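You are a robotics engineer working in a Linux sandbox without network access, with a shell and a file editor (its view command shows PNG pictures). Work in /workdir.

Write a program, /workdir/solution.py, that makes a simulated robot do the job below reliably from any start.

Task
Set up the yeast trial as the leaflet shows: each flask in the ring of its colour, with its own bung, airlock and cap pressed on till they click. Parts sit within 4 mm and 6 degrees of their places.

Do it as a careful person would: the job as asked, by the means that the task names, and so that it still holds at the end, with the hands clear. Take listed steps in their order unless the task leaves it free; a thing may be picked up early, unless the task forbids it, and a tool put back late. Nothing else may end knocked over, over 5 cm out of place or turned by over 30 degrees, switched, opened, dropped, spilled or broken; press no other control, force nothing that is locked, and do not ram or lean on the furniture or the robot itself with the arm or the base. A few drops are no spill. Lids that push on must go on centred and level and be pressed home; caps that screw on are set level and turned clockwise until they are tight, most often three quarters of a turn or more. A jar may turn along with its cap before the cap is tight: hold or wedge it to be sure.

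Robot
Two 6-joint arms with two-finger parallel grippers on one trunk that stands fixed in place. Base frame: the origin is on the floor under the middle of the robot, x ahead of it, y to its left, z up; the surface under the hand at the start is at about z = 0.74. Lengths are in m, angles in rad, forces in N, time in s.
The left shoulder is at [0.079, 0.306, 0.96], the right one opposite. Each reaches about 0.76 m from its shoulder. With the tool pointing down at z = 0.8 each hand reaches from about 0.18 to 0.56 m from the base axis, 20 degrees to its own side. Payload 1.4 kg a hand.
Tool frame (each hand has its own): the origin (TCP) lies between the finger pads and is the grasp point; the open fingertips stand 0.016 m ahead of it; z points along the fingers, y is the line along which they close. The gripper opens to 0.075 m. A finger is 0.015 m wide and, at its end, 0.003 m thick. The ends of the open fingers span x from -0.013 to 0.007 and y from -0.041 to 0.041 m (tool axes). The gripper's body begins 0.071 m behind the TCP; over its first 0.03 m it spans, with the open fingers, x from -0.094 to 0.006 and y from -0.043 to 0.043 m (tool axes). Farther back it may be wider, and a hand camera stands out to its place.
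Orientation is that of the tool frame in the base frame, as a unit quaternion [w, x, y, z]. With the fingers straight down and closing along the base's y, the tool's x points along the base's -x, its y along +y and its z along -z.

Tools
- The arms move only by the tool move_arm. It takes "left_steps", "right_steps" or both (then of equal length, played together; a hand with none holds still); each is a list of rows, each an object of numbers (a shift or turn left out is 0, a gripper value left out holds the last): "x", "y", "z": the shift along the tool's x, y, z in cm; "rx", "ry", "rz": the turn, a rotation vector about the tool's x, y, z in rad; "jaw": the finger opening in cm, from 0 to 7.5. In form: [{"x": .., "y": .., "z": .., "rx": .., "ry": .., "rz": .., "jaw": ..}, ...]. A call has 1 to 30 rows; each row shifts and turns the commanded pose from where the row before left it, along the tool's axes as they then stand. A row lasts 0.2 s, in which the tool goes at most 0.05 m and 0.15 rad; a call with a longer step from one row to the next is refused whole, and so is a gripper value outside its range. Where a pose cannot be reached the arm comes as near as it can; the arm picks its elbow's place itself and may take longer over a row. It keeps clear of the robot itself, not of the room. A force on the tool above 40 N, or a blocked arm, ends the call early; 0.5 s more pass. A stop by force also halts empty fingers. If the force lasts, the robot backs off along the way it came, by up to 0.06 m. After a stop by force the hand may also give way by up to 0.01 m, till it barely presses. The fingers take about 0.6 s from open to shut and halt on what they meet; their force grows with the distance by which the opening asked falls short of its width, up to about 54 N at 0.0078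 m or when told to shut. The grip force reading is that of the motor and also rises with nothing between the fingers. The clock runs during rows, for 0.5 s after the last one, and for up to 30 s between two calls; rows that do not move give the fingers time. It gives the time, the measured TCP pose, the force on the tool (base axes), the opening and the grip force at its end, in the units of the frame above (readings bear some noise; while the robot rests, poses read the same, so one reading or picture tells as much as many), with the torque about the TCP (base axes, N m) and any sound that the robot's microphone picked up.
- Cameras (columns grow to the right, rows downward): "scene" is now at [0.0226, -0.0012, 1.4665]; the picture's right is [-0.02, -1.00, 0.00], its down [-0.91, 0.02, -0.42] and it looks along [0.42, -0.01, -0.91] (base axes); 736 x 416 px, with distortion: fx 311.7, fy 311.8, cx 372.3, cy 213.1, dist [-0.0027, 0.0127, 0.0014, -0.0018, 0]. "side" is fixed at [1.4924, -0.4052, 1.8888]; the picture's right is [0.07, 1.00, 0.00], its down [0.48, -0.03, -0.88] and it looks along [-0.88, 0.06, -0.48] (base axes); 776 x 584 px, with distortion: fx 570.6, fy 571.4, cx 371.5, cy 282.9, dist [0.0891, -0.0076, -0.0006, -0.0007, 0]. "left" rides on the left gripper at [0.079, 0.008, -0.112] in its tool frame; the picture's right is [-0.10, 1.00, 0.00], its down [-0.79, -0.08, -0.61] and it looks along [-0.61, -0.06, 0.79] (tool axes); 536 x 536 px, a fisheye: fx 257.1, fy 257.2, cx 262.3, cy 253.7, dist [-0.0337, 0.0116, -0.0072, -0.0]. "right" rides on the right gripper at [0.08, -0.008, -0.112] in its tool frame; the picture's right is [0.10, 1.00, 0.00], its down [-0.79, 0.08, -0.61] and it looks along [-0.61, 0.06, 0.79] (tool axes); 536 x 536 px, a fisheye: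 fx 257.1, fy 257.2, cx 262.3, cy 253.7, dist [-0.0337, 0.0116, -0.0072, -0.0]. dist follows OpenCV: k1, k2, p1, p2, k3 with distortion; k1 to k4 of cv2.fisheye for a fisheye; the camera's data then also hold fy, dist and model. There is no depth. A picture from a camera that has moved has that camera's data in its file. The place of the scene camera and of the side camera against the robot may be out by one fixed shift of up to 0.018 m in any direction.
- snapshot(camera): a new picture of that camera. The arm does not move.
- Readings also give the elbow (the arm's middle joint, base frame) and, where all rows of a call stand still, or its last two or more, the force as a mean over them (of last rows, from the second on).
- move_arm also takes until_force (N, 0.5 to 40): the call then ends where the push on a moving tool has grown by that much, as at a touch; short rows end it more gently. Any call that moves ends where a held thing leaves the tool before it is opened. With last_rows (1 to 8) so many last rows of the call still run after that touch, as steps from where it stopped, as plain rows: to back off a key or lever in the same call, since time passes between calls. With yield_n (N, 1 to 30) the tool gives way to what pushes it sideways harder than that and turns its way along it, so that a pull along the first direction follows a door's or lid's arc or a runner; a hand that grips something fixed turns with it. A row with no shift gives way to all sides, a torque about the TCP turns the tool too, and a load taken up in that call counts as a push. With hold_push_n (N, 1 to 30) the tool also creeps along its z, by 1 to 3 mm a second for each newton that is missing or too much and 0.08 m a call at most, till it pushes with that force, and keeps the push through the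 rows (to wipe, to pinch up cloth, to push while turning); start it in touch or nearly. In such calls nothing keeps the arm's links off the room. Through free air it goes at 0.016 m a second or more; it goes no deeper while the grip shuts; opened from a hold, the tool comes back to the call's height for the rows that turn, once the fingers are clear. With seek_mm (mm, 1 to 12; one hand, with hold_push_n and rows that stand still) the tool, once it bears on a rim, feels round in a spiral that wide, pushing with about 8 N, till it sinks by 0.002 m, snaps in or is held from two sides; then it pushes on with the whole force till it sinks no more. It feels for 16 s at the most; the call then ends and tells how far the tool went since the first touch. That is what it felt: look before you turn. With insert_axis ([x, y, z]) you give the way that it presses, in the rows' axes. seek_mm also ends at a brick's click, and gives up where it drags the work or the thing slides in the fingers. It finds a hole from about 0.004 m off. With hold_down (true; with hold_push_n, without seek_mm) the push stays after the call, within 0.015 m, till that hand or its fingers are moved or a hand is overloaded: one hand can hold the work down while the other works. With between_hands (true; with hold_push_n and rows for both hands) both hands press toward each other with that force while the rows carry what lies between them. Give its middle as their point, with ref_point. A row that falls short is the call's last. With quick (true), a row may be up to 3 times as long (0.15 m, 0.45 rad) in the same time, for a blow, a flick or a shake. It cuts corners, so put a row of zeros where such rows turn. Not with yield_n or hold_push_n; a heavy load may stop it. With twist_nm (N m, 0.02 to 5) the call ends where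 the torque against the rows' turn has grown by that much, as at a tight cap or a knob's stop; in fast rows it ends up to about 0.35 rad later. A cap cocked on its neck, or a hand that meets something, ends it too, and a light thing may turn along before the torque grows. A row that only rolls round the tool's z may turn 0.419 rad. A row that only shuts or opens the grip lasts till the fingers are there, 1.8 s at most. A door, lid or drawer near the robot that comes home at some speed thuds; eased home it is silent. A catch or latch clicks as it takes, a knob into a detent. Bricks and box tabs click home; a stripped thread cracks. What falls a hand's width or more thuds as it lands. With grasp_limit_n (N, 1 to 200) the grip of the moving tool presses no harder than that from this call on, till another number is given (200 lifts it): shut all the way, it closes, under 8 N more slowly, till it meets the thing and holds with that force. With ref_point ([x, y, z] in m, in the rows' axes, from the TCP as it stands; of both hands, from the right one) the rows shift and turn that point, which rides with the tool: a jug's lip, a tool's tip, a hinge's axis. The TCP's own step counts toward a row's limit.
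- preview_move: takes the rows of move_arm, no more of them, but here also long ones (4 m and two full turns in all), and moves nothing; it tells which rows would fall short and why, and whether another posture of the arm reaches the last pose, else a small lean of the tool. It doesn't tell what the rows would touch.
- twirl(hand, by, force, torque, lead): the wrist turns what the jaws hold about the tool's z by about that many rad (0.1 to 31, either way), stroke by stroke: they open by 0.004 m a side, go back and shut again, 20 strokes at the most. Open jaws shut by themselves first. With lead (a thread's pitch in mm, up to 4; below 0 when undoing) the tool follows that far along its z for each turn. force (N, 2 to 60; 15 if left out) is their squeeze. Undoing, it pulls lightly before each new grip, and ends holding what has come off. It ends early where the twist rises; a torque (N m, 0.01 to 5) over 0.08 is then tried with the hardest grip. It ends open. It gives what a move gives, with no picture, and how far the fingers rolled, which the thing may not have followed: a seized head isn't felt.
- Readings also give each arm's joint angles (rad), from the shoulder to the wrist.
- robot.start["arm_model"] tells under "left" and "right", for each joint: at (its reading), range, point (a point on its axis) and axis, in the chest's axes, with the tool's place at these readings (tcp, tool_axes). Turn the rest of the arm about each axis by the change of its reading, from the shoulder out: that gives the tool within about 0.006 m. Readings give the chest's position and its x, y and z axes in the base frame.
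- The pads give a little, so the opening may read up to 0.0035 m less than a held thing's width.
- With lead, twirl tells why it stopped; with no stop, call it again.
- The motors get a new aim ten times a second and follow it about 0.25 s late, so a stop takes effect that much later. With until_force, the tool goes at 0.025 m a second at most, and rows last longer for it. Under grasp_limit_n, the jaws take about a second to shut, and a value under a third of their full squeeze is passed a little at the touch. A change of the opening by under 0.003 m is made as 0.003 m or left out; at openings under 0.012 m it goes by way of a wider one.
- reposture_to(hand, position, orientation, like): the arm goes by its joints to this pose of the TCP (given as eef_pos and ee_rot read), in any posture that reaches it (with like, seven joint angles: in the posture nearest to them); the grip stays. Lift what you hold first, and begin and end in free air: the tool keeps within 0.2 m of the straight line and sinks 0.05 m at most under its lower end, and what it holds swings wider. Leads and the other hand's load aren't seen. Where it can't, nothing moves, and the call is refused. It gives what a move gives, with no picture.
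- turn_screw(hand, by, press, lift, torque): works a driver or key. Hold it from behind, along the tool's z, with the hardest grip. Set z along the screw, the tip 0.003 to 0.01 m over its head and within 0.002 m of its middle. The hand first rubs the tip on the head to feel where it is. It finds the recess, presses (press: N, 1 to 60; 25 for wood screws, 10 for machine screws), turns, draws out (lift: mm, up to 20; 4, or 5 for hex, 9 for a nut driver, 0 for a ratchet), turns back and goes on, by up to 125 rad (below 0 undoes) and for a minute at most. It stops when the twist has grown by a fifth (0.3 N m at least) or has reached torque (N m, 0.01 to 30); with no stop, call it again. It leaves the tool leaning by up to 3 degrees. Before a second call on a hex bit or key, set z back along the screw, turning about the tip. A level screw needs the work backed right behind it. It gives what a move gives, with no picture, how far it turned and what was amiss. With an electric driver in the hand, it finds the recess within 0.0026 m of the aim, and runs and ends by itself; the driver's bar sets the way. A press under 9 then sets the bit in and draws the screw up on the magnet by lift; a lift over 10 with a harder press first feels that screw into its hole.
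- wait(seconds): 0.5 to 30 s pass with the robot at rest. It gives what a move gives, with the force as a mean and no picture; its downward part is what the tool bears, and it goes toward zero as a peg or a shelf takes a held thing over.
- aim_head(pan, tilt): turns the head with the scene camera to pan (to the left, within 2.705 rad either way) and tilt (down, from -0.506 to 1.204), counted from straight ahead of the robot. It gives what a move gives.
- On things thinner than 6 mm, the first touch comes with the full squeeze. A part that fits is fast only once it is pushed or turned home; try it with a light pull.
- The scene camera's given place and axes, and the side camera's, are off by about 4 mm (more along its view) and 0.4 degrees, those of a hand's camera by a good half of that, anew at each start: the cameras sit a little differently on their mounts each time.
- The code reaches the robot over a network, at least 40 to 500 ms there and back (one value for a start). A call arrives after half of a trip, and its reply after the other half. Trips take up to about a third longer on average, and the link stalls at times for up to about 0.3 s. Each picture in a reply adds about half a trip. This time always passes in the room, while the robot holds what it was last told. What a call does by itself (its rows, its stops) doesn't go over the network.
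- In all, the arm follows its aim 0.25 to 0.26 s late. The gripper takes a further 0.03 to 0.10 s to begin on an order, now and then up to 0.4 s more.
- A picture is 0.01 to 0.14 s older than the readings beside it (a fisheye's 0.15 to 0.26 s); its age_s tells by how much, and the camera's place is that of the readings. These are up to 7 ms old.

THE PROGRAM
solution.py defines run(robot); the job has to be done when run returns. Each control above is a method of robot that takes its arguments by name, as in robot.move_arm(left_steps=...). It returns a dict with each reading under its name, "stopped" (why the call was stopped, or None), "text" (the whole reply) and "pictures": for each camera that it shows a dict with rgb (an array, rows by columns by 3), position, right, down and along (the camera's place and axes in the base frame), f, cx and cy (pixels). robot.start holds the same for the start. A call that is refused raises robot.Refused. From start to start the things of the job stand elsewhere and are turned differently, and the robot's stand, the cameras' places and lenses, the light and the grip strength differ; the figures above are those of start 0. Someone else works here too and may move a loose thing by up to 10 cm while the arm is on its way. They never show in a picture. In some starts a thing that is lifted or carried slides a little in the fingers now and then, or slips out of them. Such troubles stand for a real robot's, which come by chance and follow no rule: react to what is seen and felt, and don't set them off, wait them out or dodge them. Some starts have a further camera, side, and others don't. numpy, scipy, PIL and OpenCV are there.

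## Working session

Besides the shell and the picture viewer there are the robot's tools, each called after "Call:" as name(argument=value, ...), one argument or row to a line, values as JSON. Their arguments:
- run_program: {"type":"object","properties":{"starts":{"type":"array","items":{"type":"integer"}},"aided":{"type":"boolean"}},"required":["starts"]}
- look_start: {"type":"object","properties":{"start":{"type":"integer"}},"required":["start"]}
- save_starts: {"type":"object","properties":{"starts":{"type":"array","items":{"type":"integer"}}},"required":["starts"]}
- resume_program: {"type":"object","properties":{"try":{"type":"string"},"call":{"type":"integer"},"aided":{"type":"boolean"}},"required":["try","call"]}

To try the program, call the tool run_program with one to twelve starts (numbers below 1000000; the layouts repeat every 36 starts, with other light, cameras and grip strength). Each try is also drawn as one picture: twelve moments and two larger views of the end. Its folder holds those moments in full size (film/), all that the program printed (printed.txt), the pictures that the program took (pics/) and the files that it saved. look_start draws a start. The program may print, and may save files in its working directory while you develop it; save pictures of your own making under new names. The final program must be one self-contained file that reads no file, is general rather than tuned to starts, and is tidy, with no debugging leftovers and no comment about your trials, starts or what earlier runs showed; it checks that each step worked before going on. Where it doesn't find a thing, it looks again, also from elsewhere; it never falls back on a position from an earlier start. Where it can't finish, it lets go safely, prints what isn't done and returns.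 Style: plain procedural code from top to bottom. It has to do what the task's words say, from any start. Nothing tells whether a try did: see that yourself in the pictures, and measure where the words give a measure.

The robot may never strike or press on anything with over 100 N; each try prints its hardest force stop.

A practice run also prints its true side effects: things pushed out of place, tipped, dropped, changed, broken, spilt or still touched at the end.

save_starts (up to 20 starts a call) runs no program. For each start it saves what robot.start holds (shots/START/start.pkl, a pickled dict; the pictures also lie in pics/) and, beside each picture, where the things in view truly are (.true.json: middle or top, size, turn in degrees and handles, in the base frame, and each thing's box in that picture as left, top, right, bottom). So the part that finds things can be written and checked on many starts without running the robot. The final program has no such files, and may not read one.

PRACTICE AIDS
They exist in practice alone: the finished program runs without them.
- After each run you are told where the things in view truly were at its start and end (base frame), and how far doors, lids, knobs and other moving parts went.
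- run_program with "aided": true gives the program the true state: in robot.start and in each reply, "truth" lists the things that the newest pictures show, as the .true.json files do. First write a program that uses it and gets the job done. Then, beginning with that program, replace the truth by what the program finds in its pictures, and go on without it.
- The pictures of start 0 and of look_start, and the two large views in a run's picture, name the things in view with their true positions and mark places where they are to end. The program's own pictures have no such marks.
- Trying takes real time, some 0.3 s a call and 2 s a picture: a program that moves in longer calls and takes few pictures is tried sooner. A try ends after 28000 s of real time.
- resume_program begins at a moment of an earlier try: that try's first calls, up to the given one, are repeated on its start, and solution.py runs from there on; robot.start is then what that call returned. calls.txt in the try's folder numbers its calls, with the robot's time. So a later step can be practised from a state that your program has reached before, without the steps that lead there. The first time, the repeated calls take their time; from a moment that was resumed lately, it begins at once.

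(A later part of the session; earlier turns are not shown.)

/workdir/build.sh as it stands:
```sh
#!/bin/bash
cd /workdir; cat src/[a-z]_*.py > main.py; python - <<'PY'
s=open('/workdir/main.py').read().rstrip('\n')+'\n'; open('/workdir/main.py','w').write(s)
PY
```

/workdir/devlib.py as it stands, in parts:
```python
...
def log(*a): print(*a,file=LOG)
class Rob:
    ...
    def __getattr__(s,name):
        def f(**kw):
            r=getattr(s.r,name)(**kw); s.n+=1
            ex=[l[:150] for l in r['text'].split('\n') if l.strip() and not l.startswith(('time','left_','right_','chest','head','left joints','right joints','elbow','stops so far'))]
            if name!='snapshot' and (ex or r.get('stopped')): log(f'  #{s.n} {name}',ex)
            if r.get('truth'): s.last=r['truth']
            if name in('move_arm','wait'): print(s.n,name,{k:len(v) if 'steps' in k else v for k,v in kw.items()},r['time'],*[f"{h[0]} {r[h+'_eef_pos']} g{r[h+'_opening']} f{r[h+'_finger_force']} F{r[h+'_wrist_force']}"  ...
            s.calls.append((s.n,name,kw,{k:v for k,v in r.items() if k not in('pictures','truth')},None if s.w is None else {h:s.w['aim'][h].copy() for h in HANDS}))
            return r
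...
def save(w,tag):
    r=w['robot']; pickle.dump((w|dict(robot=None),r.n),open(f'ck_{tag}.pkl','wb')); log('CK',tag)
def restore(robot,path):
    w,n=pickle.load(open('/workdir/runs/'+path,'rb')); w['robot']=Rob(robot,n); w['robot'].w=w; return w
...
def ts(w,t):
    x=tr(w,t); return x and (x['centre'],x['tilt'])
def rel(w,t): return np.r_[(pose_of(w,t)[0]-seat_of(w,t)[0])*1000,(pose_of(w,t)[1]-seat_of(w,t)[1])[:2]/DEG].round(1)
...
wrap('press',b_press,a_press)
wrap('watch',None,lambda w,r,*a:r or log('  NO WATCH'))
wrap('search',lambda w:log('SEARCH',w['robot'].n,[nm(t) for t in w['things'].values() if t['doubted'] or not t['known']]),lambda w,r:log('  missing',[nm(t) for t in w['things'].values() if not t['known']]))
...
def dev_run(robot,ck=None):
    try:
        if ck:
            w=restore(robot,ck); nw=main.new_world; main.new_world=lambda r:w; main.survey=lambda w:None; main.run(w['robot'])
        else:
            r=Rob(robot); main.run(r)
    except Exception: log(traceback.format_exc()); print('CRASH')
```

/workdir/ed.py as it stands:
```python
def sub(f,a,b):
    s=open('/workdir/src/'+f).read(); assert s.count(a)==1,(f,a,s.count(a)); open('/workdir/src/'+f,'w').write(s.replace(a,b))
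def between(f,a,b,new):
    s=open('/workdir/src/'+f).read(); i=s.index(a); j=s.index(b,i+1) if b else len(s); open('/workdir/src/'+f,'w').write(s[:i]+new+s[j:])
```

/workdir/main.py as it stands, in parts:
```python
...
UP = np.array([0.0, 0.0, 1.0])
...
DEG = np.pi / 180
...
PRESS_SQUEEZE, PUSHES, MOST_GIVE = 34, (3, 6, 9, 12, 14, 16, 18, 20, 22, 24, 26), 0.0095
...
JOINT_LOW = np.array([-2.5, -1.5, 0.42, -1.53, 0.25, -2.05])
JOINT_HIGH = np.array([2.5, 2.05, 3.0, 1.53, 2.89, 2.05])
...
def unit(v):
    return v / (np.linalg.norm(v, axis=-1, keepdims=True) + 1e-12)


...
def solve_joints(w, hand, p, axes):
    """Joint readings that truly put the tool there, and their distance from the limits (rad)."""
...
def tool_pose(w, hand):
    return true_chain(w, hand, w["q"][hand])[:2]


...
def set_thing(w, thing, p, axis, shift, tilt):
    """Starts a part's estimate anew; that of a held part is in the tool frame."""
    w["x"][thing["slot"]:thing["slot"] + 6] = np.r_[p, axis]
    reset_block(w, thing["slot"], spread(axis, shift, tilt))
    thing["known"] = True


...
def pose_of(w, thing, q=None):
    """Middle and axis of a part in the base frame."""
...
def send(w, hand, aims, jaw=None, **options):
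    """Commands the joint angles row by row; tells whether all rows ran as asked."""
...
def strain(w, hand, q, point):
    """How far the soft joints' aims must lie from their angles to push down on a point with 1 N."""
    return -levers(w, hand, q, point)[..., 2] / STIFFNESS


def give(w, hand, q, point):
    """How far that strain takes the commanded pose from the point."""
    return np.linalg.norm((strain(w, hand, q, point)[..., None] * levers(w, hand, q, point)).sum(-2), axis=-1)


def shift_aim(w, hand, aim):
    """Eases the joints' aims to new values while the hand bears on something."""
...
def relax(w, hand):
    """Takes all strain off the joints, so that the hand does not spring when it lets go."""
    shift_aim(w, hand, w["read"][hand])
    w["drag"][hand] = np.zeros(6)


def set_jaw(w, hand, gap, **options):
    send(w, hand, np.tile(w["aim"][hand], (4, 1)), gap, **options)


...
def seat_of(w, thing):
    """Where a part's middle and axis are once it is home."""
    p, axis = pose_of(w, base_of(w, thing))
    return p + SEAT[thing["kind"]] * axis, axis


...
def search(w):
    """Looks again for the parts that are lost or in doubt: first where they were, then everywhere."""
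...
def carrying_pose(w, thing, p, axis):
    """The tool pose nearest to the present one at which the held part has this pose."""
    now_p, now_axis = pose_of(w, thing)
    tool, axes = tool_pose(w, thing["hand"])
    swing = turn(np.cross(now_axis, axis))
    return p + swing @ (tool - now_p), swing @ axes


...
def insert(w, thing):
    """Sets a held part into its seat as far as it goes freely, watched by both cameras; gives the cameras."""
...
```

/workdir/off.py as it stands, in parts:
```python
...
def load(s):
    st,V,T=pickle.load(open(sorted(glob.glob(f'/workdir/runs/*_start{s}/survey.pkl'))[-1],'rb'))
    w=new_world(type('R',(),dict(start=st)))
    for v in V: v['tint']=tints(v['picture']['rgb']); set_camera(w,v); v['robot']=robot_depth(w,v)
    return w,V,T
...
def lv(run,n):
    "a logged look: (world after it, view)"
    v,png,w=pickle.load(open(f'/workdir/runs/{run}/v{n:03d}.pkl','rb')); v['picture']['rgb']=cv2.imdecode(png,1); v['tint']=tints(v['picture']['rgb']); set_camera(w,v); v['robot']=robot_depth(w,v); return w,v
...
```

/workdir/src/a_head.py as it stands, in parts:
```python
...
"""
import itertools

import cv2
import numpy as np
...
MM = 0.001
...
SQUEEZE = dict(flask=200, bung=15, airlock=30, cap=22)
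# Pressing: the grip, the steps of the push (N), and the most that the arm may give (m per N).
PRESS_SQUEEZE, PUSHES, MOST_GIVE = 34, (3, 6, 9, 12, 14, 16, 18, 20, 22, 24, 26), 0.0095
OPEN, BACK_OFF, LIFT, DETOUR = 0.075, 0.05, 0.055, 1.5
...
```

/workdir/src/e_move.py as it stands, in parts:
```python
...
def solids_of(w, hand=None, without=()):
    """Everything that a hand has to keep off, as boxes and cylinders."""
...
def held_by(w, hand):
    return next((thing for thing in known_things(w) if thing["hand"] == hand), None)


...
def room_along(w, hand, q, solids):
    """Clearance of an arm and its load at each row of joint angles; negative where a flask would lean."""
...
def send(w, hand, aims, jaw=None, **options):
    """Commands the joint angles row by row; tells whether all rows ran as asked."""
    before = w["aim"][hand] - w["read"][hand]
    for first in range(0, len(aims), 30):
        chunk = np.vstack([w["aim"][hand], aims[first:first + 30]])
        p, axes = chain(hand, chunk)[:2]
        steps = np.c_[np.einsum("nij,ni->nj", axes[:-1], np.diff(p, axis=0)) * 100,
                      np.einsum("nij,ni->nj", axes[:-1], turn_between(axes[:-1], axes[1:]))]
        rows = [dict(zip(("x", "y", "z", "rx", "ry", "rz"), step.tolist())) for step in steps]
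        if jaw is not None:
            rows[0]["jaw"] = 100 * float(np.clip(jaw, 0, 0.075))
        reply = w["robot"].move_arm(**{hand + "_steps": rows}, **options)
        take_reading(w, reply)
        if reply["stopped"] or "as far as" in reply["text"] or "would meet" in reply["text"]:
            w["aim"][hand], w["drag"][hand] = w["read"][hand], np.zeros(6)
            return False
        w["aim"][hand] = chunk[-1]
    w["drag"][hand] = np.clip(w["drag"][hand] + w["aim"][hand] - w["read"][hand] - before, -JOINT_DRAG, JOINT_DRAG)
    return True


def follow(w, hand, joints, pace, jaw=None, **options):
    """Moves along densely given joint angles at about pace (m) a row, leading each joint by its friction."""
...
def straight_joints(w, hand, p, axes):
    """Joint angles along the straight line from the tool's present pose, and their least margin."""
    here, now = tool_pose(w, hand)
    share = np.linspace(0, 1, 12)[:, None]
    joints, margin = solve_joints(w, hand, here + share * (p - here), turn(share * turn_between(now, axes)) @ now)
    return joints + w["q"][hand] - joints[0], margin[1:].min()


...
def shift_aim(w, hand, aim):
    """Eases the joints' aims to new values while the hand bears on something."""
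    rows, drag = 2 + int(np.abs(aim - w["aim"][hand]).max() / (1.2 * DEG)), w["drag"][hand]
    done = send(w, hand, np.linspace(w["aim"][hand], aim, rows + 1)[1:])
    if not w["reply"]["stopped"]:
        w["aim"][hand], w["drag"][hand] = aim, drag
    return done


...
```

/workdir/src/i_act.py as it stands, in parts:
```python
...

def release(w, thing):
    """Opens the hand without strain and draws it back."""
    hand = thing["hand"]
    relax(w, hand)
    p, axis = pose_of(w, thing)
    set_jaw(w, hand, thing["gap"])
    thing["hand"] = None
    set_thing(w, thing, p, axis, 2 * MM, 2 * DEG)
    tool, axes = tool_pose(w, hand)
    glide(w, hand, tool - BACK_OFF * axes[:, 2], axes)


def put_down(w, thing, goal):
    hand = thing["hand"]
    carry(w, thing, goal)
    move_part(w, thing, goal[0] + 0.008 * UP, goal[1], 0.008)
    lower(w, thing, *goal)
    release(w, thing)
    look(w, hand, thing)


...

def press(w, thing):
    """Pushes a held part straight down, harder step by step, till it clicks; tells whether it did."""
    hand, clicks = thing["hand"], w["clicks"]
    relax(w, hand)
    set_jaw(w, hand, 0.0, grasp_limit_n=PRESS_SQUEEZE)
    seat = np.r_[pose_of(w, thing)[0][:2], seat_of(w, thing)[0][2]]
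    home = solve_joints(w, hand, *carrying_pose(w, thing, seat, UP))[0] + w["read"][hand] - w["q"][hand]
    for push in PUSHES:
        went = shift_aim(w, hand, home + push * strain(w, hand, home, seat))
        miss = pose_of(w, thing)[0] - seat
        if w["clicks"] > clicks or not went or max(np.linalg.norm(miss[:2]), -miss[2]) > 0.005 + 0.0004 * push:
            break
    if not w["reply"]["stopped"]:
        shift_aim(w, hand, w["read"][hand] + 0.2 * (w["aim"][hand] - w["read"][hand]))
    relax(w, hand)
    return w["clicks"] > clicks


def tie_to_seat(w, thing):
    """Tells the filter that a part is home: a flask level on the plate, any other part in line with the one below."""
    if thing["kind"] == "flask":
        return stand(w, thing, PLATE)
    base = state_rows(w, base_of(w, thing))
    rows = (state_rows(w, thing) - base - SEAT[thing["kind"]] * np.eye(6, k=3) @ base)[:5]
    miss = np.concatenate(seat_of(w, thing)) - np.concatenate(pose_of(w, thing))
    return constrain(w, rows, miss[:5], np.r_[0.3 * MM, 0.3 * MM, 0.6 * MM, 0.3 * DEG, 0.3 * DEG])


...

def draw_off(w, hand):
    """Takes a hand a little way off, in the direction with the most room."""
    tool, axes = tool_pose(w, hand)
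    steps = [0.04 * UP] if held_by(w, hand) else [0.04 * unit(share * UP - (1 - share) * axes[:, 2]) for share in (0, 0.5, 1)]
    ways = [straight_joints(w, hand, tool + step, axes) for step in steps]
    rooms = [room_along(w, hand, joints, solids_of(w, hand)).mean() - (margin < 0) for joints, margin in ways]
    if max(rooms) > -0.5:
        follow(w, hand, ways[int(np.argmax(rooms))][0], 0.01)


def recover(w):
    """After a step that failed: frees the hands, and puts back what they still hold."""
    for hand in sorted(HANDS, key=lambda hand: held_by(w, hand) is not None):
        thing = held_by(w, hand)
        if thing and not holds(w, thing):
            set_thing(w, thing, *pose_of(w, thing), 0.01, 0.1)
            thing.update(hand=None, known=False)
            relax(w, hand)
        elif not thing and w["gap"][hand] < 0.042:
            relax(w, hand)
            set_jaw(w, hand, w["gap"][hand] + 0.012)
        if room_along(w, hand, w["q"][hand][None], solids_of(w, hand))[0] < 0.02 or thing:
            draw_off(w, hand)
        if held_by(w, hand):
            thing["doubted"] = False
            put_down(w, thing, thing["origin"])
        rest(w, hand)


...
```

```bash
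cd /workdir && grep -v "look#" runs/017_start3/log.txt | cut -c1-200
```

```text
surveyed; missing []
CK 39
== red flask left gam 45 cost 0.2 gap 55   t=67.2
  grasped 0.0338 55.2 [ 1.3 -0.   0. ]
  lower from [-0.4  0.3 20.4  0.  -0.1]
  lowered 17.7 [ 0.2 -0.3 17.7 -0.   0.2]
  lower from [-1.2  1.2 22.5 -0.4  0.2]
  lowered -0.1 [-0.3 -0.1 -0.1 -0.2  0.2]
  done True [ 1.  -0.5  0.1  0.3 -0.1] ([0.577, 0.014, 0.814], 0)
CK 97
== yellow flask left gam 45 cost 0.3 gap 55   t=188.8
  grasped 0.0347 54.9 [-3.4  0.  -0.2]
  lower from [ 0.2  0.4 21.3 -0.  -0.3]
  lowered 0.6 [ 0.4  0.8  0.6 -0.4 -0.2]
  done True [ 1.1  0.2  0.7  0.4 -0.3] ([0.507, 0.074, 0.814], 0)
CK 147
== blue flask left gam 30 cost 0.2 gap 55   t=275.9
  grasped 0.0338 54.7 [0.5 0.  0.1]
  lower from [ 0.5  0.1 20.2 -0.1 -0.1]
  lowered 0.1 [ 0.9 -0.   0.1 -0.3  0. ]
  done True [ 1.4  1.8  0.3  0.6 -0.2] ([0.438, 0.135, 0.814], 0)
CK 190
== red bung left gam 38 cost 0.9 gap 51   t=352.5
  grasped 0.0307 8.8 [-0.6 -0.  -0.3]
  lower from [ 0.5 -0.3 22.7 -0.2  0.2]
  lowered 13.4 [ 1.2 -0.2 13.4 -0.3  0.1]
  lower from [-1.   0.6 24.7 -0.  -0. ]
  lowered 10.8 [ 0.7 -0.5 10.8 -0.7  0.4]
  give 8.3
  #251 move_arm ['stopped in row 3 (left hand): the arm was blocked; the commanded pose is now the measured one']
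  pressed False Fmax 14.8 calls 10 gap 0.0322 [ 3.1 -2.7  4.  -0.8  0.5]
PRINT Trying again: the red bung did not click
CK 261
== red bung left gam 45 cost 0.8 gap 51  PRESSONLY t=479.2
  grasped 0.0319 11.0 [ 0.2 -0.  -1.7]
  give 8.5
  #282 move_arm ['stopped in row 3 (left hand): the arm was blocked; the commanded pose is now the measured one']
  pressed False Fmax 15.9 calls 9 gap 0.0316 [ 3.1 -3.8  5.8 -1.7  1.1]
PRINT Trying again: the red bung did not click
CK 289
== red bung left gam 45 cost 0.9 gap 51  PRESSONLY t=531.6
  grasped 0.0325 14.8 [-0.2  0.  -2.1]
  give 8.5
  #310 move_arm ['stopped in row 2 (left hand): the arm was blocked; the commanded pose is now the measured one']
  pressed False Fmax 15.4 calls 9 gap 0.0325 [ 3.1 -2.9  5.6 -2.1  1.1]
PRINT Trying again: the red bung did not click
CK 317
== yellow bung left gam 23 cost 0.5 gap 51   t=585.7
  grasped 0.0304 10.3 [ 0.1  0.  -0.8]
  lower from [ 0.5  0.1 22.3 -0.2  0.2]
  lowered 11.1 [-0.1  0.1 11.1 -0.1  0.2]
  give 5.2
  #365 move_arm ['heard: snap']
  pressed True Fmax 19.2 calls 12 gap 0.0319 [-3.2  1.8 -1.   0.7 -1. ]
  done True [-0.2 -0.1  0.2  0.  -0.3] ([0.506, 0.076, 0.872], 2)
CK 374
== blue bung left gam 15 cost 0.3 gap 51   t=678.0
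  grasped 0.0304 11.3 [ 0.6  0.  -0.3]
  lower from [ 0.3  0.  23.  -0.3  0.2]
  lowered 9.9 [ 0.1 -0.2  9.9 -0.2  0.1]
  give 3.5
  #423 move_arm ['heard: snap']
  pressed True Fmax 18.5 calls 12 gap 0.0319 [-3.5  1.1 -0.2  1.1 -1.5]
  done True [-0.1  0.3 -0.7 -0.  -0.1] ([0.435, 0.137, 0.872], 1)
CK 432
== red bung right gam 68 cost 1.0 gap 51  PRESSONLY t=777.6
  grasped 0.0325 12.8 [-0.1 -0.  -0.1]
  give 7.9
  #459 move_arm ['stopped in row 3 (right hand): the arm was blocked; the commanded pose is now the measured one']
  pressed False Fmax 15.7 calls 10 gap 0.0322 [ 1.4  1.9  5.5 -1.1 -1.1]
PRINT Trying again: the red bung did not click
CK 466
== red bung left gam 38 cost 1.4 gap 51  PRESSONLY t=842.5
  grasped 0.0325 15.0 [-0.1  0.  -0.6]
  give 8.5
  #488 move_arm ['stopped in row 3 (left hand): the arm was blocked; the commanded pose is now the measured one']
  pressed False Fmax 14.9 calls 8 gap 0.0322 [ 4.5 -3.2  5.6 -1.7  0.4]
PRINT Trying again: the red bung did not click
CK 495
== red bung left gam 53 cost 0.8 gap 51  PRESSONLY t=896.6
  grasped 0.0325 12.5 [-0.9  0.  -1. ]
  give 8.0
  #517 move_arm ['stopped in row 2 (left hand): the arm was blocked; the commanded pose is now the measured one']
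  pressed False Fmax 13.7 calls 9 gap 0.0322 [ 3.5 -1.   5.6 -2.3  0.5]
PRINT Trying again: the red bung did not click
CK 524
== red bung right gam 75 cost 1.3 gap 51  PRESSONLY t=950.5
  grasped 0.0325 12.6 [ 0.9 -0.   0. ]
  give 8.6
  #549 move_arm ['stopped in row 3 (right hand): the arm was blocked; the commanded pose is now the measured one']
  pressed False Fmax 13.4 calls 8 gap 0.0319 [ 0.  -0.6  4.8 -1.4 -0. ]
PRINT Trying again: the red bung did not click
CK 556
== red bung left gam 82 cost 1.3 gap 51  PRESSONLY t=1012.0
  grasped 0.0319 14.6 [ 0.6  0.  -0.8]
  give 8.7
  #576 move_arm ['stopped in row 4 (left hand): the arm was blocked; the commanded pose is now the measured one']
  pressed False Fmax 8.4 calls 7 gap 0.0316 [-1.6 -3.3  5.2 -0.9  2. ]
PRINT Trying again: the red bung did not click
CK 583
== red bung right gam 68 cost 2.1 gap 51  PRESSONLY t=1066.8
  grasped 0.0325 12.8 [ 2.1 -0.  -0.1]
  give 7.9
  #607 move_arm ['stopped in row 3 (right hand): the arm was blocked; the commanded pose is now the measured one']
  pressed False Fmax 14.9 calls 9 gap 0.0325 [-1.   4.5  6.1 -0.7 -1.8]
PRINT Trying again: the red bung did not click
CK 614
== red bung left gam 68 cost 0.9 gap 51  PRESSONLY t=1125.7
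  grasped 0.0329 14.1 [-0.4 -0.   0.4]
  give 7.7
  #639 move_arm ['stopped in row 3 (left hand): the arm was blocked; the commanded pose is now the measured one']
  pressed False Fmax 12.8 calls 8 gap 0.0322 [-1.8 -1.8  4.5 -0.8 -1.8]
PRINT Trying again: the red bung did not click
CK 646
== red bung left gam 53 cost 1.6 gap 51  PRESSONLY t=1186.5
  grasped 0.0325 12.6 [-0.8  0.  -0.8]
  give 8.1
  #669 move_arm ['stopped in row 2 (left hand): the arm was blocked; the commanded pose is now the measured one']
  pressed False Fmax 16.3 calls 9 gap 0.0319 [-1.2 -2.4  5.4 -1.2 -1.1]
PRINT Trying again: the red bung did not click
CK 676
== red bung left gam 53 cost 1.4 gap 51  PRESSONLY t=1242.8
  grasped 0.0322 15.5 [ 0.2 -0.  -0.4]
  give 8.3
  #700 move_arm ['stopped in row 2 (left hand): the arm was blocked; the commanded pose is now the measured one']
  pressed False Fmax 15.2 calls 9 gap 0.0316 [ 1.6 -1.5  5.3 -2.1 -0.3]
PRINT Trying again: the red bung did not click
CK 707
== red bung left gam 45 cost 1.7 gap 51  PRESSONLY t=1302.8
  grasped 0.0325 13.8 [-0.   0.   0.6]
  give 8.7
  #732 move_arm ['stopped in row 3 (left hand): the arm was blocked; the commanded pose is now the measured one']
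  pressed False Fmax 13.7 calls 9 gap 0.0319 [ 0.7 -1.5  2.9 -1.1 -0.2]
PRINT Trying again: the red bung did not click
CK 739
== red bung left gam -52 cost 2.2 gap 51  PRESSONLY t=1363.8
  grasped 0.0325 10.5 [ 2.   0.  -2.5]
  give 8.0
  #760 move_arm ['stopped in row 3 (left hand): the arm was blocked; the commanded pose is now the measured one']
  pressed False Fmax 13.3 calls 9 gap 0.0322 [-0.4 -4.5  6.5 -2.3  1.6]
PRINT Trying again: the red bung did not click
PRINT Stopped: too many tries
PRINT Not done: red bung, red airlock, yellow airlock, blue airlock, red cap, yellow cap, blue cap
```

```bash
cd /workdir
cat > exp_pulse.py <<'EOF'
from devlib import *
import devlib
def pulse_press(w,thing):
    hand, clicks = thing["hand"], w["clicks"]
    save(w,'p%d'%w['robot'].n)
    relax(w, hand)
    set_jaw(w, hand, 0.0, grasp_limit_n=PRESS_SQUEEZE)
    seat = np.r_[pose_of(w, thing)[0][:2], seat_of(w, thing)[0][2]]
    home = solve_joints(w, hand, *carrying_pose(w, thing, seat, UP))[0] + w["read"][hand] - w["q"][hand]
    s=strain(w, hand, home, seat); log('strain deg/N',s/DEG,'give',give(w,hand,home,seat))
    for push in (3,6): shift_aim(w, hand, home + push * s); log(push,rel(w,thing),ts(w,thing))
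    for peak in (14,18,22,26):
        n=int(np.ceil((peak-6)/3)); up=np.linspace(6,peak,n+1)[1:]
        prof=np.r_[up,peak,peak,up[-2::-1],6]
        ok=send(w,hand,home+prof[:,None]*s); log('peak',peak,ok,rel(w,thing),w['reply']['time'])
        w['robot'].snapshot(camera=hand); log(ts(w,thing))
        if not ok or w['clicks']>clicks: break
    relax(w,hand)
    raise SystemExit
main.press=pulse_press
EOF
cat > solution.py <<'EOF'
import sys; sys.path.insert(0,'/workdir')
from exp_pulse import dev_run
def run(robot):
    try: dev_run(robot,ck='017_start2/ck_243.pkl')
    except SystemExit: pass
EOF
```

```text
(no output)
```

Call:
resume_program(
  try="017_start2",
  call=243,
  aided=true,
)

```text
start 2: the program ran to its end; ended at 427 s after 47 calls; force stops 0; side effects: yt flask red is still touched; yt bung red is still touched; picture: runs/018_start2/film.png
truly, at the start (base frame, m): flask carrier middle [0.521, 0.106, 0.755], turned -169.0 degrees; trial flask middle [0.614, 0.518, 0.809], turned 172.0 degrees; trial flask middle [0.576, 0.406, 0.809], turned -50.0 degrees; trial flask middle [0.522, 0.549, 0.809], turned -88.0 degrees; bored bung middle [0.368, 0.445, 0.756], turned -117.0 degrees; airlock middle [0.611, -0.037, 0.757], turned 160.0 degrees; dust cap middle [0.507, -0.209, 0.757], turned -11.0 degrees; bored bung middle [0.455, 0.512, 0.765], turned -6.0 degrees; airlock middle [0.461, 0.007, 0.756], turned -123.0 degrees; dust cap middle [0.418, -0.196, 0.757], turned -17.0 degrees; bored bung middle [0.447, 0.379, 0.765], turned 167.0 degrees; airlock middle [0.535, -0.353, 0.756], turned -42.0 degrees; dust cap middle [0.652, -0.191, 0.757], turned 26.0 degrees; parts board middle [0.547, -0.192, 0.759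], turned -93.0 degrees; parts board middle [0.545, 0.467, 0.746], turned -88.0 degrees
truly, at the end (base frame, m): flask carrier middle [0.521, 0.106, 0.755], turned -169.0 degrees; trial flask middle [0.613, 0.12, 0.814], turned 151.0 degrees; trial flask middle [0.521, 0.103, 0.814], turned -79.0 degrees; trial flask middle [0.432, 0.086, 0.814], turned -118.0 degrees; bored bung middle [0.614, 0.121, 0.872], turned -96.0 degrees; airlock middle [0.611, -0.037, 0.757], turned 160.0 degrees; dust cap middle [0.507, -0.209, 0.757], turned -11.0 degrees; bored bung middle [0.455, 0.512, 0.765], turned -6.0 degrees; airlock middle [0.461, 0.007, 0.756], turned -123.0 degrees; dust cap middle [0.418, -0.196, 0.757], turned -17.0 degrees; bored bung middle [0.447, 0.379, 0.765], turned 167.0 degrees; airlock middle [0.535, -0.353, 0.756], turned -42.0 degrees; dust cap middle [0.652, -0.191, 0.757], turned 26.0 degrees; leaflet middle [0.854, 0.039, 0.873], turned -82.0 degrees; parts board middle [0.547, -0.192, 0.759], turned -93.0 degrees; parts board middle [0.545, 0.467, 0.746], turned -88.0 degrees
```

```bash
cd /workdir && tail -22 runs/018_start2/log.txt | cut -c1-200; tail -8 runs/018_start2/c.txt | cut -c1-200
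```

```text
  look#248 l br82/0.88 [0.2mm 0.1d] ([0.368, 0.445, 0.756], 0)
  look#251 l br96/0.78 [0.0mm 0.0d] ([0.368, 0.445, 0.756], 0)
  look#254 l br111/0.77 [0.0mm 0.0d] ([0.368, 0.445, 0.756], 0)
  grasped 0.0311 10.5 [-0.6  0.  -1. ]
  look#261 l br70/0.87 [0.3mm 0.3d] ([0.366, 0.444, 0.809], 1)
  look#264 l fr52/0.87 br70/0.84 [0.2mm 0.0d] [2.1mm 0.0d] ([0.614, 0.121, 0.927], 1)
  look#268 r fr54/1.00 br58/0.83 [0.1mm 0.3d] [0.3mm 0.0d] ([0.612, 0.121, 0.899], 1)
  look#270 l fr60/0.88 br49/0.90 [0.1mm 0.4d] [0.1mm 0.0d] ([0.612, 0.121, 0.899], 1)
  look#273 r fr54/1.00 br58/0.90 [0.1mm 0.2d] [0.0mm 0.0d] ([0.613, 0.121, 0.898], 1)
  lower from [-0.2  0.6 19.9  0.1 -0.1]
  lowered 11.0 [ 1.7 -0.1 11.  -0.8  0. ]
CK p279
strain deg/N [-0.    0.4   0.26  0.64 -0.06  0.  ] give 0.008280800934905611
3 [ 0.6  1.1  9.2 -0.4 -0.3] ([0.614, 0.121, 0.884], 1)
6 [-0.3  1.   6.3 -0.2 -0.3] ([0.614, 0.121, 0.881], 1)
peak 14 True [-0.2  0.4  1.5  0.  -0.2] 418.8
([0.614, 0.121, 0.876], 1)
peak 18 True [-0.   0.7  0.5  0.1 -0.2] 421.7
([0.614, 0.121, 0.876], 1)
  #288 move_arm ['heard: snap']
peak 22 True [ 0.2  0.9 -1.8  0.2 -0.2] 425.5
([0.614, 0.121, 0.872], 0)
280 move_arm {'left_steps': 3} 412.6 l [0.6114, 0.1231, 0.9044] g0.033 f19.4 F[10.4, -3.5, 2.1] []
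281 move_arm {'left_steps': 4, 'grasp_limit_n': 34} 414.1 l [0.61, 0.1219, 0.9038] g0.0328 f32.5 F[-1.4, 0.2, 0.3] []
282 move_arm {'left_steps': 3} 415.3 l [0.6096, 0.1213, 0.9004] g0.0328 f32.4 F[0.7, -1.3, 5.1] []
283 move_arm {'left_steps': 3} 416.6 l [0.6094, 0.1232, 0.8975] g0.0328 f32.2 F[0.8, -1.2, 5.4] []
284 move_arm {'left_steps': 8} 418.8 l [0.6098, 0.1229, 0.8928] g0.0328 f32.7 F[-9.6, 3.7, 3.7] []
286 move_arm {'left_steps': 10} 421.7 l [0.61, 0.1232, 0.8918] g0.0328 f31.9 F[-10.0, 3.5, 4.0] []
288 move_arm {'left_steps': 14} 425.5 l [0.6102, 0.1234, 0.8895] g0.0328 f32.2 F[9.7, -4.8, 5.8] ['heard: snap']
290 move_arm {'left_steps': 5} 427.4 l [0.6113, 0.1234, 0.8906] g0.0328 f32.3 F[-6.2, 0.8, -2.6] []
```

```bash
cd /workdir && cat > solution.py <<'EOF'
import sys; sys.path.insert(0,'/workdir')
from devlib import *
def run(robot):
    w=restore(robot,'018_start2/ck_p279.pkl'); thing=w['things']['bung','red']; hand='left'
    relax(w, hand)
    set_jaw(w, hand, 0.0, grasp_limit_n=PRESS_SQUEEZE)
    seat = np.r_[pose_of(w, thing)[0][:2], seat_of(w, thing)[0][2]]
    home = solve_joints(w, hand, *carrying_pose(w, thing, seat, UP))[0] + w["read"][hand] - w["q"][hand]
    s=strain(w, hand, home, seat)
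    for push in (3,6): shift_aim(w, hand, home + push * s); log(push,rel(w,thing),ts(w,thing))
    for peak,step,hold in ((20,3,0),(22,2,3),(26,3,2),(26,2,6),(30,3,2),(34,3,2)):
        n=int(np.ceil((peak-6)/step)); up=np.linspace(6,peak,n+1)[1:]
        prof=np.r_[up,[peak]*hold,up[-2::-1],6]
        ok=send(w,hand,home+prof[:,None]*s); log('peak',peak,step,hold,ok,rel(w,thing),w['reply']['time'])
        w['robot'].snapshot(camera=hand); log(ts(w,thing))
        if not ok: break
    relax(w,hand)
EOF
```

```text
(no output)
```

Call:
resume_program(
  try="018_start2",
  call=279,
  aided=true,
)

```text
start 2: the program ran to its end; ended at 438 s after 15 calls; force stops 0; side effects: yt flask red is still touched; yt bung red is still touched; picture: runs/019_start2/film.png
truly, at the start (base frame, m): flask carrier middle [0.521, 0.106, 0.755], turned -169.0 degrees; trial flask middle [0.614, 0.518, 0.809], turned 172.0 degrees; trial flask middle [0.576, 0.406, 0.809], turned -50.0 degrees; trial flask middle [0.522, 0.549, 0.809], turned -88.0 degrees; bored bung middle [0.368, 0.445, 0.756], turned -117.0 degrees; airlock middle [0.611, -0.037, 0.757], turned 160.0 degrees; dust cap middle [0.507, -0.209, 0.757], turned -11.0 degrees; bored bung middle [0.455, 0.512, 0.765], turned -6.0 degrees; airlock middle [0.461, 0.007, 0.756], turned -123.0 degrees; dust cap middle [0.418, -0.196, 0.757], turned -17.0 degrees; bored bung middle [0.447, 0.379, 0.765], turned 167.0 degrees; airlock middle [0.535, -0.353, 0.756], turned -42.0 degrees; dust cap middle [0.652, -0.191, 0.757], turned 26.0 degrees; parts board middle [0.547, -0.192, 0.759], turned -93.0 degrees; parts board middle [0.545, 0.467, 0.746], turned -88.0 degrees
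truly, at the end (base frame, m): flask carrier middle [0.521, 0.106, 0.755], turned -169.0 degrees; trial flask middle [0.614, 0.12, 0.814], turned 151.0 degrees; trial flask middle [0.521, 0.103, 0.814], turned -79.0 degrees; trial flask middle [0.432, 0.086, 0.814], turned -118.0 degrees; bored bung middle [0.614, 0.121, 0.872], turned -96.0 degrees; airlock middle [0.611, -0.037, 0.757], turned 160.0 degrees; dust cap middle [0.507, -0.209, 0.757], turned -11.0 degrees; bored bung middle [0.455, 0.512, 0.765], turned -6.0 degrees; airlock middle [0.461, 0.007, 0.756], turned -123.0 degrees; dust cap middle [0.418, -0.196, 0.757], turned -17.0 degrees; bored bung middle [0.447, 0.379, 0.765], turned 167.0 degrees; airlock middle [0.535, -0.353, 0.756], turned -42.0 degrees; dust cap middle [0.652, -0.191, 0.757], turned 26.0 degrees; leaflet middle [0.854, 0.039, 0.873], turned -82.0 degrees; parts board middle [0.547, -0.192, 0.759], turned -93.0 degrees; parts board middle [0.545, 0.467, 0.746], turned -88.0 degrees
```

```bash
cd /workdir && tail -22 runs/019_start2/log.txt | cut -c1-200
```

```text
3 [ 0.8  1.   9.1 -0.4 -0.1] ([0.614, 0.121, 0.883], 1)
6 [ 0.2  1.2  7.2 -0.2 -0.2] ([0.614, 0.121, 0.883], 1)
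  #284 move_arm ['heard: snap']
peak 20 3 0 True [ 0.   1.6 -2.6  0.2 -0.4] 419.2
([0.614, 0.121, 0.872], 0)
peak 22 2 3 True [ 0.2  1.3 -1.8  0.1 -0.3] 423.9
([0.614, 0.121, 0.872], 0)
peak 26 3 2 True [-0.1  1.3 -2.8  0.3 -0.3] 428.0
([0.614, 0.121, 0.872], 0)
peak 26 2 6 True [ 0.2  1.8 -1.8  0.2 -0.4] 434.3
([0.614, 0.121, 0.872], 0)
  #292 move_arm ['stopped in row 11 (left hand): the arm was blocked (hand on something outside); the commanded pose is now the measured one']
peak 30 3 2 False [ 1.6  1.5 -1.1 -0.5 -0.3] 437.2
([0.614, 0.121, 0.872], 0)
```

```bash
cd /workdir && ls runs/017_start2 | grep -v "^v[0-9]\|^ck_" ; grep -E "^ *(549|550|551|552)\b" runs/017_start2/calls.txt | cut -c1-300; OPENBLAS_NUM_THREADS=1 python - <<'EOF'
from off import *
w,v=lv('017_start2',533)
print(w['q']['left'],JOINT_LOW,JOINT_HIGH)
import pickle
st=pickle.load(open(glob.glob('shots/*/start.pkl')[0],'rb'))
for j in st['arm_model']['left']['joints'] if 'joints' in st['arm_model']['left'] else st['arm_model']['left'].items(): print(j)
EOF
```

```text
c.txt
calls.txt
film
film.png
log.txt
pics
printed.txt
solution.py
549 809.4 s move_arm
550 811.7 s move_arm
551 813.0 s move_arm
552 814.0 s move_arm
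[ 0.174  0.952  0.844  0.901  0.876 -1.096] [-2.5  -1.5   0.42 -1.53  0.25 -2.05] [2.5  2.05 3.   1.53 2.89 2.05]
('at', [-0.56392, 0.10332, 0.0, 1.79751, 1.24163, 1.58266, -0.56252])
('range', [[-2.58309, 3.01942], [-1.53589, 2.05949], [0.0, 0.0], [0.03491, 3.05433], [-1.53589, 1.53589], [0.03491, 3.10669], [-2.05949, 2.05949]])
('point', [[0.06, 0.3, -0.0409], [0.0769, 0.3107, 0.0], [0.0769, 0.3107, 0.0], [0.0999, 0.3252, 0.2626], [0.3123, 0.4595, 0.2399], [0.3456, 0.4806, 0.1659], [0.3119, 0.4598, 0.1306]])
('axis', [[0.0, 0.0, -1.0], [-0.5345, 0.8452, 0.0], [0.0, 0.0, 0.0], [-0.5345, 0.8452, 0.0], [-0.5345, 0.8452, 0.0], [0.8452, 0.5345, -0.0009], [0.0071, -0.0095, 0.9999]])
('slides', [False, False, False, False, False, False, False])
('tcp', [0.267, 0.461, 0.0])
('tool_axes', [[-1.0, -0.0013, 0.0071], [-0.0013, 1.0, 0.0095], [-0.0071, 0.0095, -0.9999]])
```

```bash
cd /workdir
python - <<'EOF'
from ed import *
sub('a_head.py','''# Pressing: the grip, the steps of the push (N), and the most that the arm may give (m per N).
PRESS_SQUEEZE, PUSHES, MOST_GIVE = 34, (3, 6, 9, 12, 14, 16, 18, 20, 22, 24, 26), 0.0095''',
'''# Pressing: the grip, the light push between pulses and their peaks (N), and the most that the arm may give (m per N).
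PRESS_SQUEEZE, LIGHT_PUSH, PEAKS, MOST_GIVE = 34, 4, (10, 17, 20, 23, 26), 0.0095''')
between('e_move.py','        if reply["stopped"] or "as far as"','        w["aim"][hand] = chunk[-1]','''        short = re.search(r"row (\\d+):.*(short by|would meet)", reply["text"])
        if reply["stopped"] or short:
            w["aim"][hand], w["drag"][hand] = w["read"][hand] if reply["stopped"] else chunk[int(short[1]) - 1], np.zeros(6)
            return False
''')
sub('a_head.py','import itertools\n','import itertools\nimport re\n')
sub('e_move.py','''    if not w["reply"]["stopped"]:
        w["aim"][hand], w["drag"][hand] = aim, drag
''','''    w["drag"][hand] = drag * done
''')
between('i_act.py','def press(','def tie_to_seat','''def press(w, thing):
    """Pushes a held part straight down, in ever harder pulses, till it clicks; tells whether it did."""
    hand, clicks = thing["hand"], w["clicks"]
    relax(w, hand)
    set_jaw(w, hand, 0.0, grasp_limit_n=PRESS_SQUEEZE)
    seat = np.r_[pose_of(w, thing)[0][:2], seat_of(w, thing)[0][2]]
    home = solve_joints(w, hand, *carrying_pose(w, thing, seat, UP))[0] + w["read"][hand] - w["q"][hand]
    per_newton = strain(w, hand, home, seat)
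    went = shift_aim(w, hand, home + LIGHT_PUSH * per_newton)
    for peak in PEAKS:
        miss = pose_of(w, thing)[0] - seat
        if w["clicks"] > clicks or not went or max(np.linalg.norm(miss[:2]), -miss[2]) > 0.008:
            break
        rise = np.linspace(LIGHT_PUSH, peak, 2 + int((peak - LIGHT_PUSH) / 2.7))
        went = send(w, hand, home + np.r_[rise[1:], peak, rise[::-1]][:, None] * per_newton)
    relax(w, hand)
    return w["clicks"] > clicks


''')
between('i_act.py','def release(','def put_down','''def draw_off(w, hand, reach=BACK_OFF):
    """Takes a hand a little way off: back along its fingers, or more upward where that leaves more room."""
    tool, axes = tool_pose(w, hand)
    shares = [1] if held_by(w, hand) else [0, 0.5, 1]
    ways = [straight_joints(w, hand, tool + reach * unit(share * UP - (1 - share) * axes[:, 2]), axes) for share in shares]
    rooms = [room_along(w, hand, joints, solids_of(w, hand)).mean() - (margin < -0.12) - 0.005 * share
             for share, (joints, margin) in zip(shares, ways)]
    if max(rooms) > -0.5:
        follow(w, hand, ways[int(np.argmax(rooms))][0], 0.012)


def release(w, thing):
    """Opens the hand without strain and draws it back."""
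    hand = thing["hand"]
    relax(w, hand)
    p, axis = pose_of(w, thing)
    set_jaw(w, hand, thing["gap"])
    thing["hand"] = None
    set_thing(w, thing, p, axis, 2 * MM, 2 * DEG)
    draw_off(w, hand)


''')
between('i_act.py','def draw_off(w, hand):','def recover','')
EOF
grep -h "as far as\|would meet" runs/*/log.txt runs/*/printed.txt | cut -c1-260 | sort | uniq | head -8
sed -i 's/ex=\[l\[:150\]/ex=[l[:260]/' devlib.py
cat > solution.py <<'EOF'
import sys; sys.path.insert(0,'/workdir')
from devlib import dev_run
def run(robot): dev_run(robot)
EOF
cp solution.py stub.py; ./build.sh
```

```text
  ! None ["left hand out of reach, approached as far as the arm can: row 5 (row 5: the arm would meet the robot's body; short by 0.003 m and 0.0 rad)"]
  ! None ["right hand out of reach, approached as far as the arm can: row 1 (row 1: the arm would meet the robot's body; short by 0.024 m and 0.0 rad)"]
  ! None ["right hand out of reach, approached as far as the arm can: row 3 (row 3: the arm would meet the robot's body; short by 0.004 m and 0.052 rad)"]
  ! None ['right hand out of reach, approached as far as the arm can: row 11 (row 11: joint 4 at its end (1 is at the shoulder); short by 0.02 m and 0.035 rad)']
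  ! None ['right hand out of reach, approached as far as the arm can: row 3 (row 3: joint 4 at its end (1 is at the shoulder); short by 0.019 m and 0.0 rad)']
  #53 move_arm None ["left hand out of reach, approached as far as the arm can: row 1 (row 1: the arm would meet the robot's body; short by 0.004 m and 0.017 rad)"]
  #551 move_arm ["left hand out of reach, approached as far as the arm can: row 3 (row 3: the arm can't take that pose from this posture; short by 0.006 m and 0.017 rad"]
```

```bash
cd /workdir && python - <<'EOF'
from ed import *
between('e_move.py','        short = re.search','        w["aim"][hand] = chunk[-1]','''        short = re.search(r"row (\\d+):.*short by ([\\d.]+) m", reply["text"])
        if reply["stopped"] or short:
            w["aim"][hand], w["drag"][hand] = w["read"][hand], np.zeros(6)
            if short and not reply["stopped"]:
                row = int(short[1])
                left = min(1.0, (float(short[2]) + MM) / (np.linalg.norm(p[row] - p[row - 1]) + MM))
                w["aim"][hand] = chunk[row] + left * (chunk[row - 1] - chunk[row])
            return False
''')
EOF
./build.sh
cat > sm.py <<'EOF'
"summary of a batch: python sm.py 020 [-v]"
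import sys,glob,re
for d in sorted(glob.glob(f'/workdir/runs/{sys.argv[1]}_start*'),key=lambda d:int(d.split('start')[1])):
    L=open(d+'/log.txt').read().split('\n'); out=[]; cur=''; n=0
    for l in L:
        if l.startswith('CK'): n=l[3:]
        elif l.startswith('=='):
            p=l.split(); out.append(f" {p[1][0]}{p[2][0]}{p[3][0].upper()}"+('~' if 'PARK' in l else '')+('!' if 'PRESSONLY' in l else ''))
        elif l.startswith('PRINT'): out.append(f" <@{n} {l[6:].replace('Trying again: ','')}>")
        elif l.startswith('SEARCH'): out.append(' S'+l[7:].replace("'",''))
        elif 'missing' in l and '[]' not in l: out.append(' MISS'+l.split('missing')[1].replace("'",''))
        elif l.startswith('  #'):
            k=l.split()[0]
            for key,tag in (('left the tool','SLIP'),('thud','thud'),('blocked','BLOCK'),('short by','SHORT'),('force','FORCE')):
                if key in l: out.append(f' {tag}{k}')
        elif l.startswith('Traceback'): out.append(' CRASH '+' | '.join(x.strip() for x in L[-6:]))
        elif 'NO WATCH' in l: out.append('(nw)')
    s=''.join(out); s=re.sub(r'(<@\d+ [^>]*>)( \1)+',r'\1*',s)
    print(d.split('start')[1]+':',s[:int(sys.argv[2]) if len(sys.argv)>2 else 900])
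EOF
python sm.py 017
```

```text
2:  rfL SLIP#58 thud#58 <@39 no free way for the left arm> S61 [red flask] rfL SLIP#90 <@71 the part did not come up> S93 [red flask] rfL yfL bfL rbL BLOCK#289 <@243 the red bung did not click> rbL! BLOCK#325 <@299 the red bung did not click> S332 [yellow ring] ybL rbL! BLOCK#429 <@402 the red bung did not click> bbL rbL! BLOCK#516 <@494 the red bung did not click> rbL! SHORT#551 <@523 a straight move is out of reach> rbL <@554 the red flask is not where it was> S590 [red flask] <@554 no bung can be taken>* <@554 Stopped: too many tries> <@554 Not done: red bung, red airlock, yellow airlock, blue airlock, red cap, yellow cap, blue cap>
3:  rfL yfL bfL rbL BLOCK#251 <@190 the red bung did not click> rbL! BLOCK#282 <@261 the red bung did not click> rbL! BLOCK#310 <@289 the red bung did not click> ybL bbL rbR! BLOCK#459 <@432 the red bung did not click> rbL! BLOCK#488 <@466 the red bung did not click> rbL! BLOCK#517 <@495 the red bung did not click> rbR! BLOCK#549 <@524 the red bung did not click> rbL! BLOCK#576 <@556 the red bung did not click> rbR! BLOCK#607 <@583 the red bung did not click> rbL! BLOCK#639 <@614 the red bung did not click> rbL! BLOCK#669 <@646 the red bung did not click> rbL! BLOCK#700 <@676 the red bung did not click> rbL! BLOCK#732 <@707 the red bung did not click> rbL! BLOCK#760 <@739 the red bung did not click> <@739 Stopped: too many tries> <@739 Not done: red bung, red airlock, yellow airlock, blue airlock, red cap, yellow cap, blue cap>
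```

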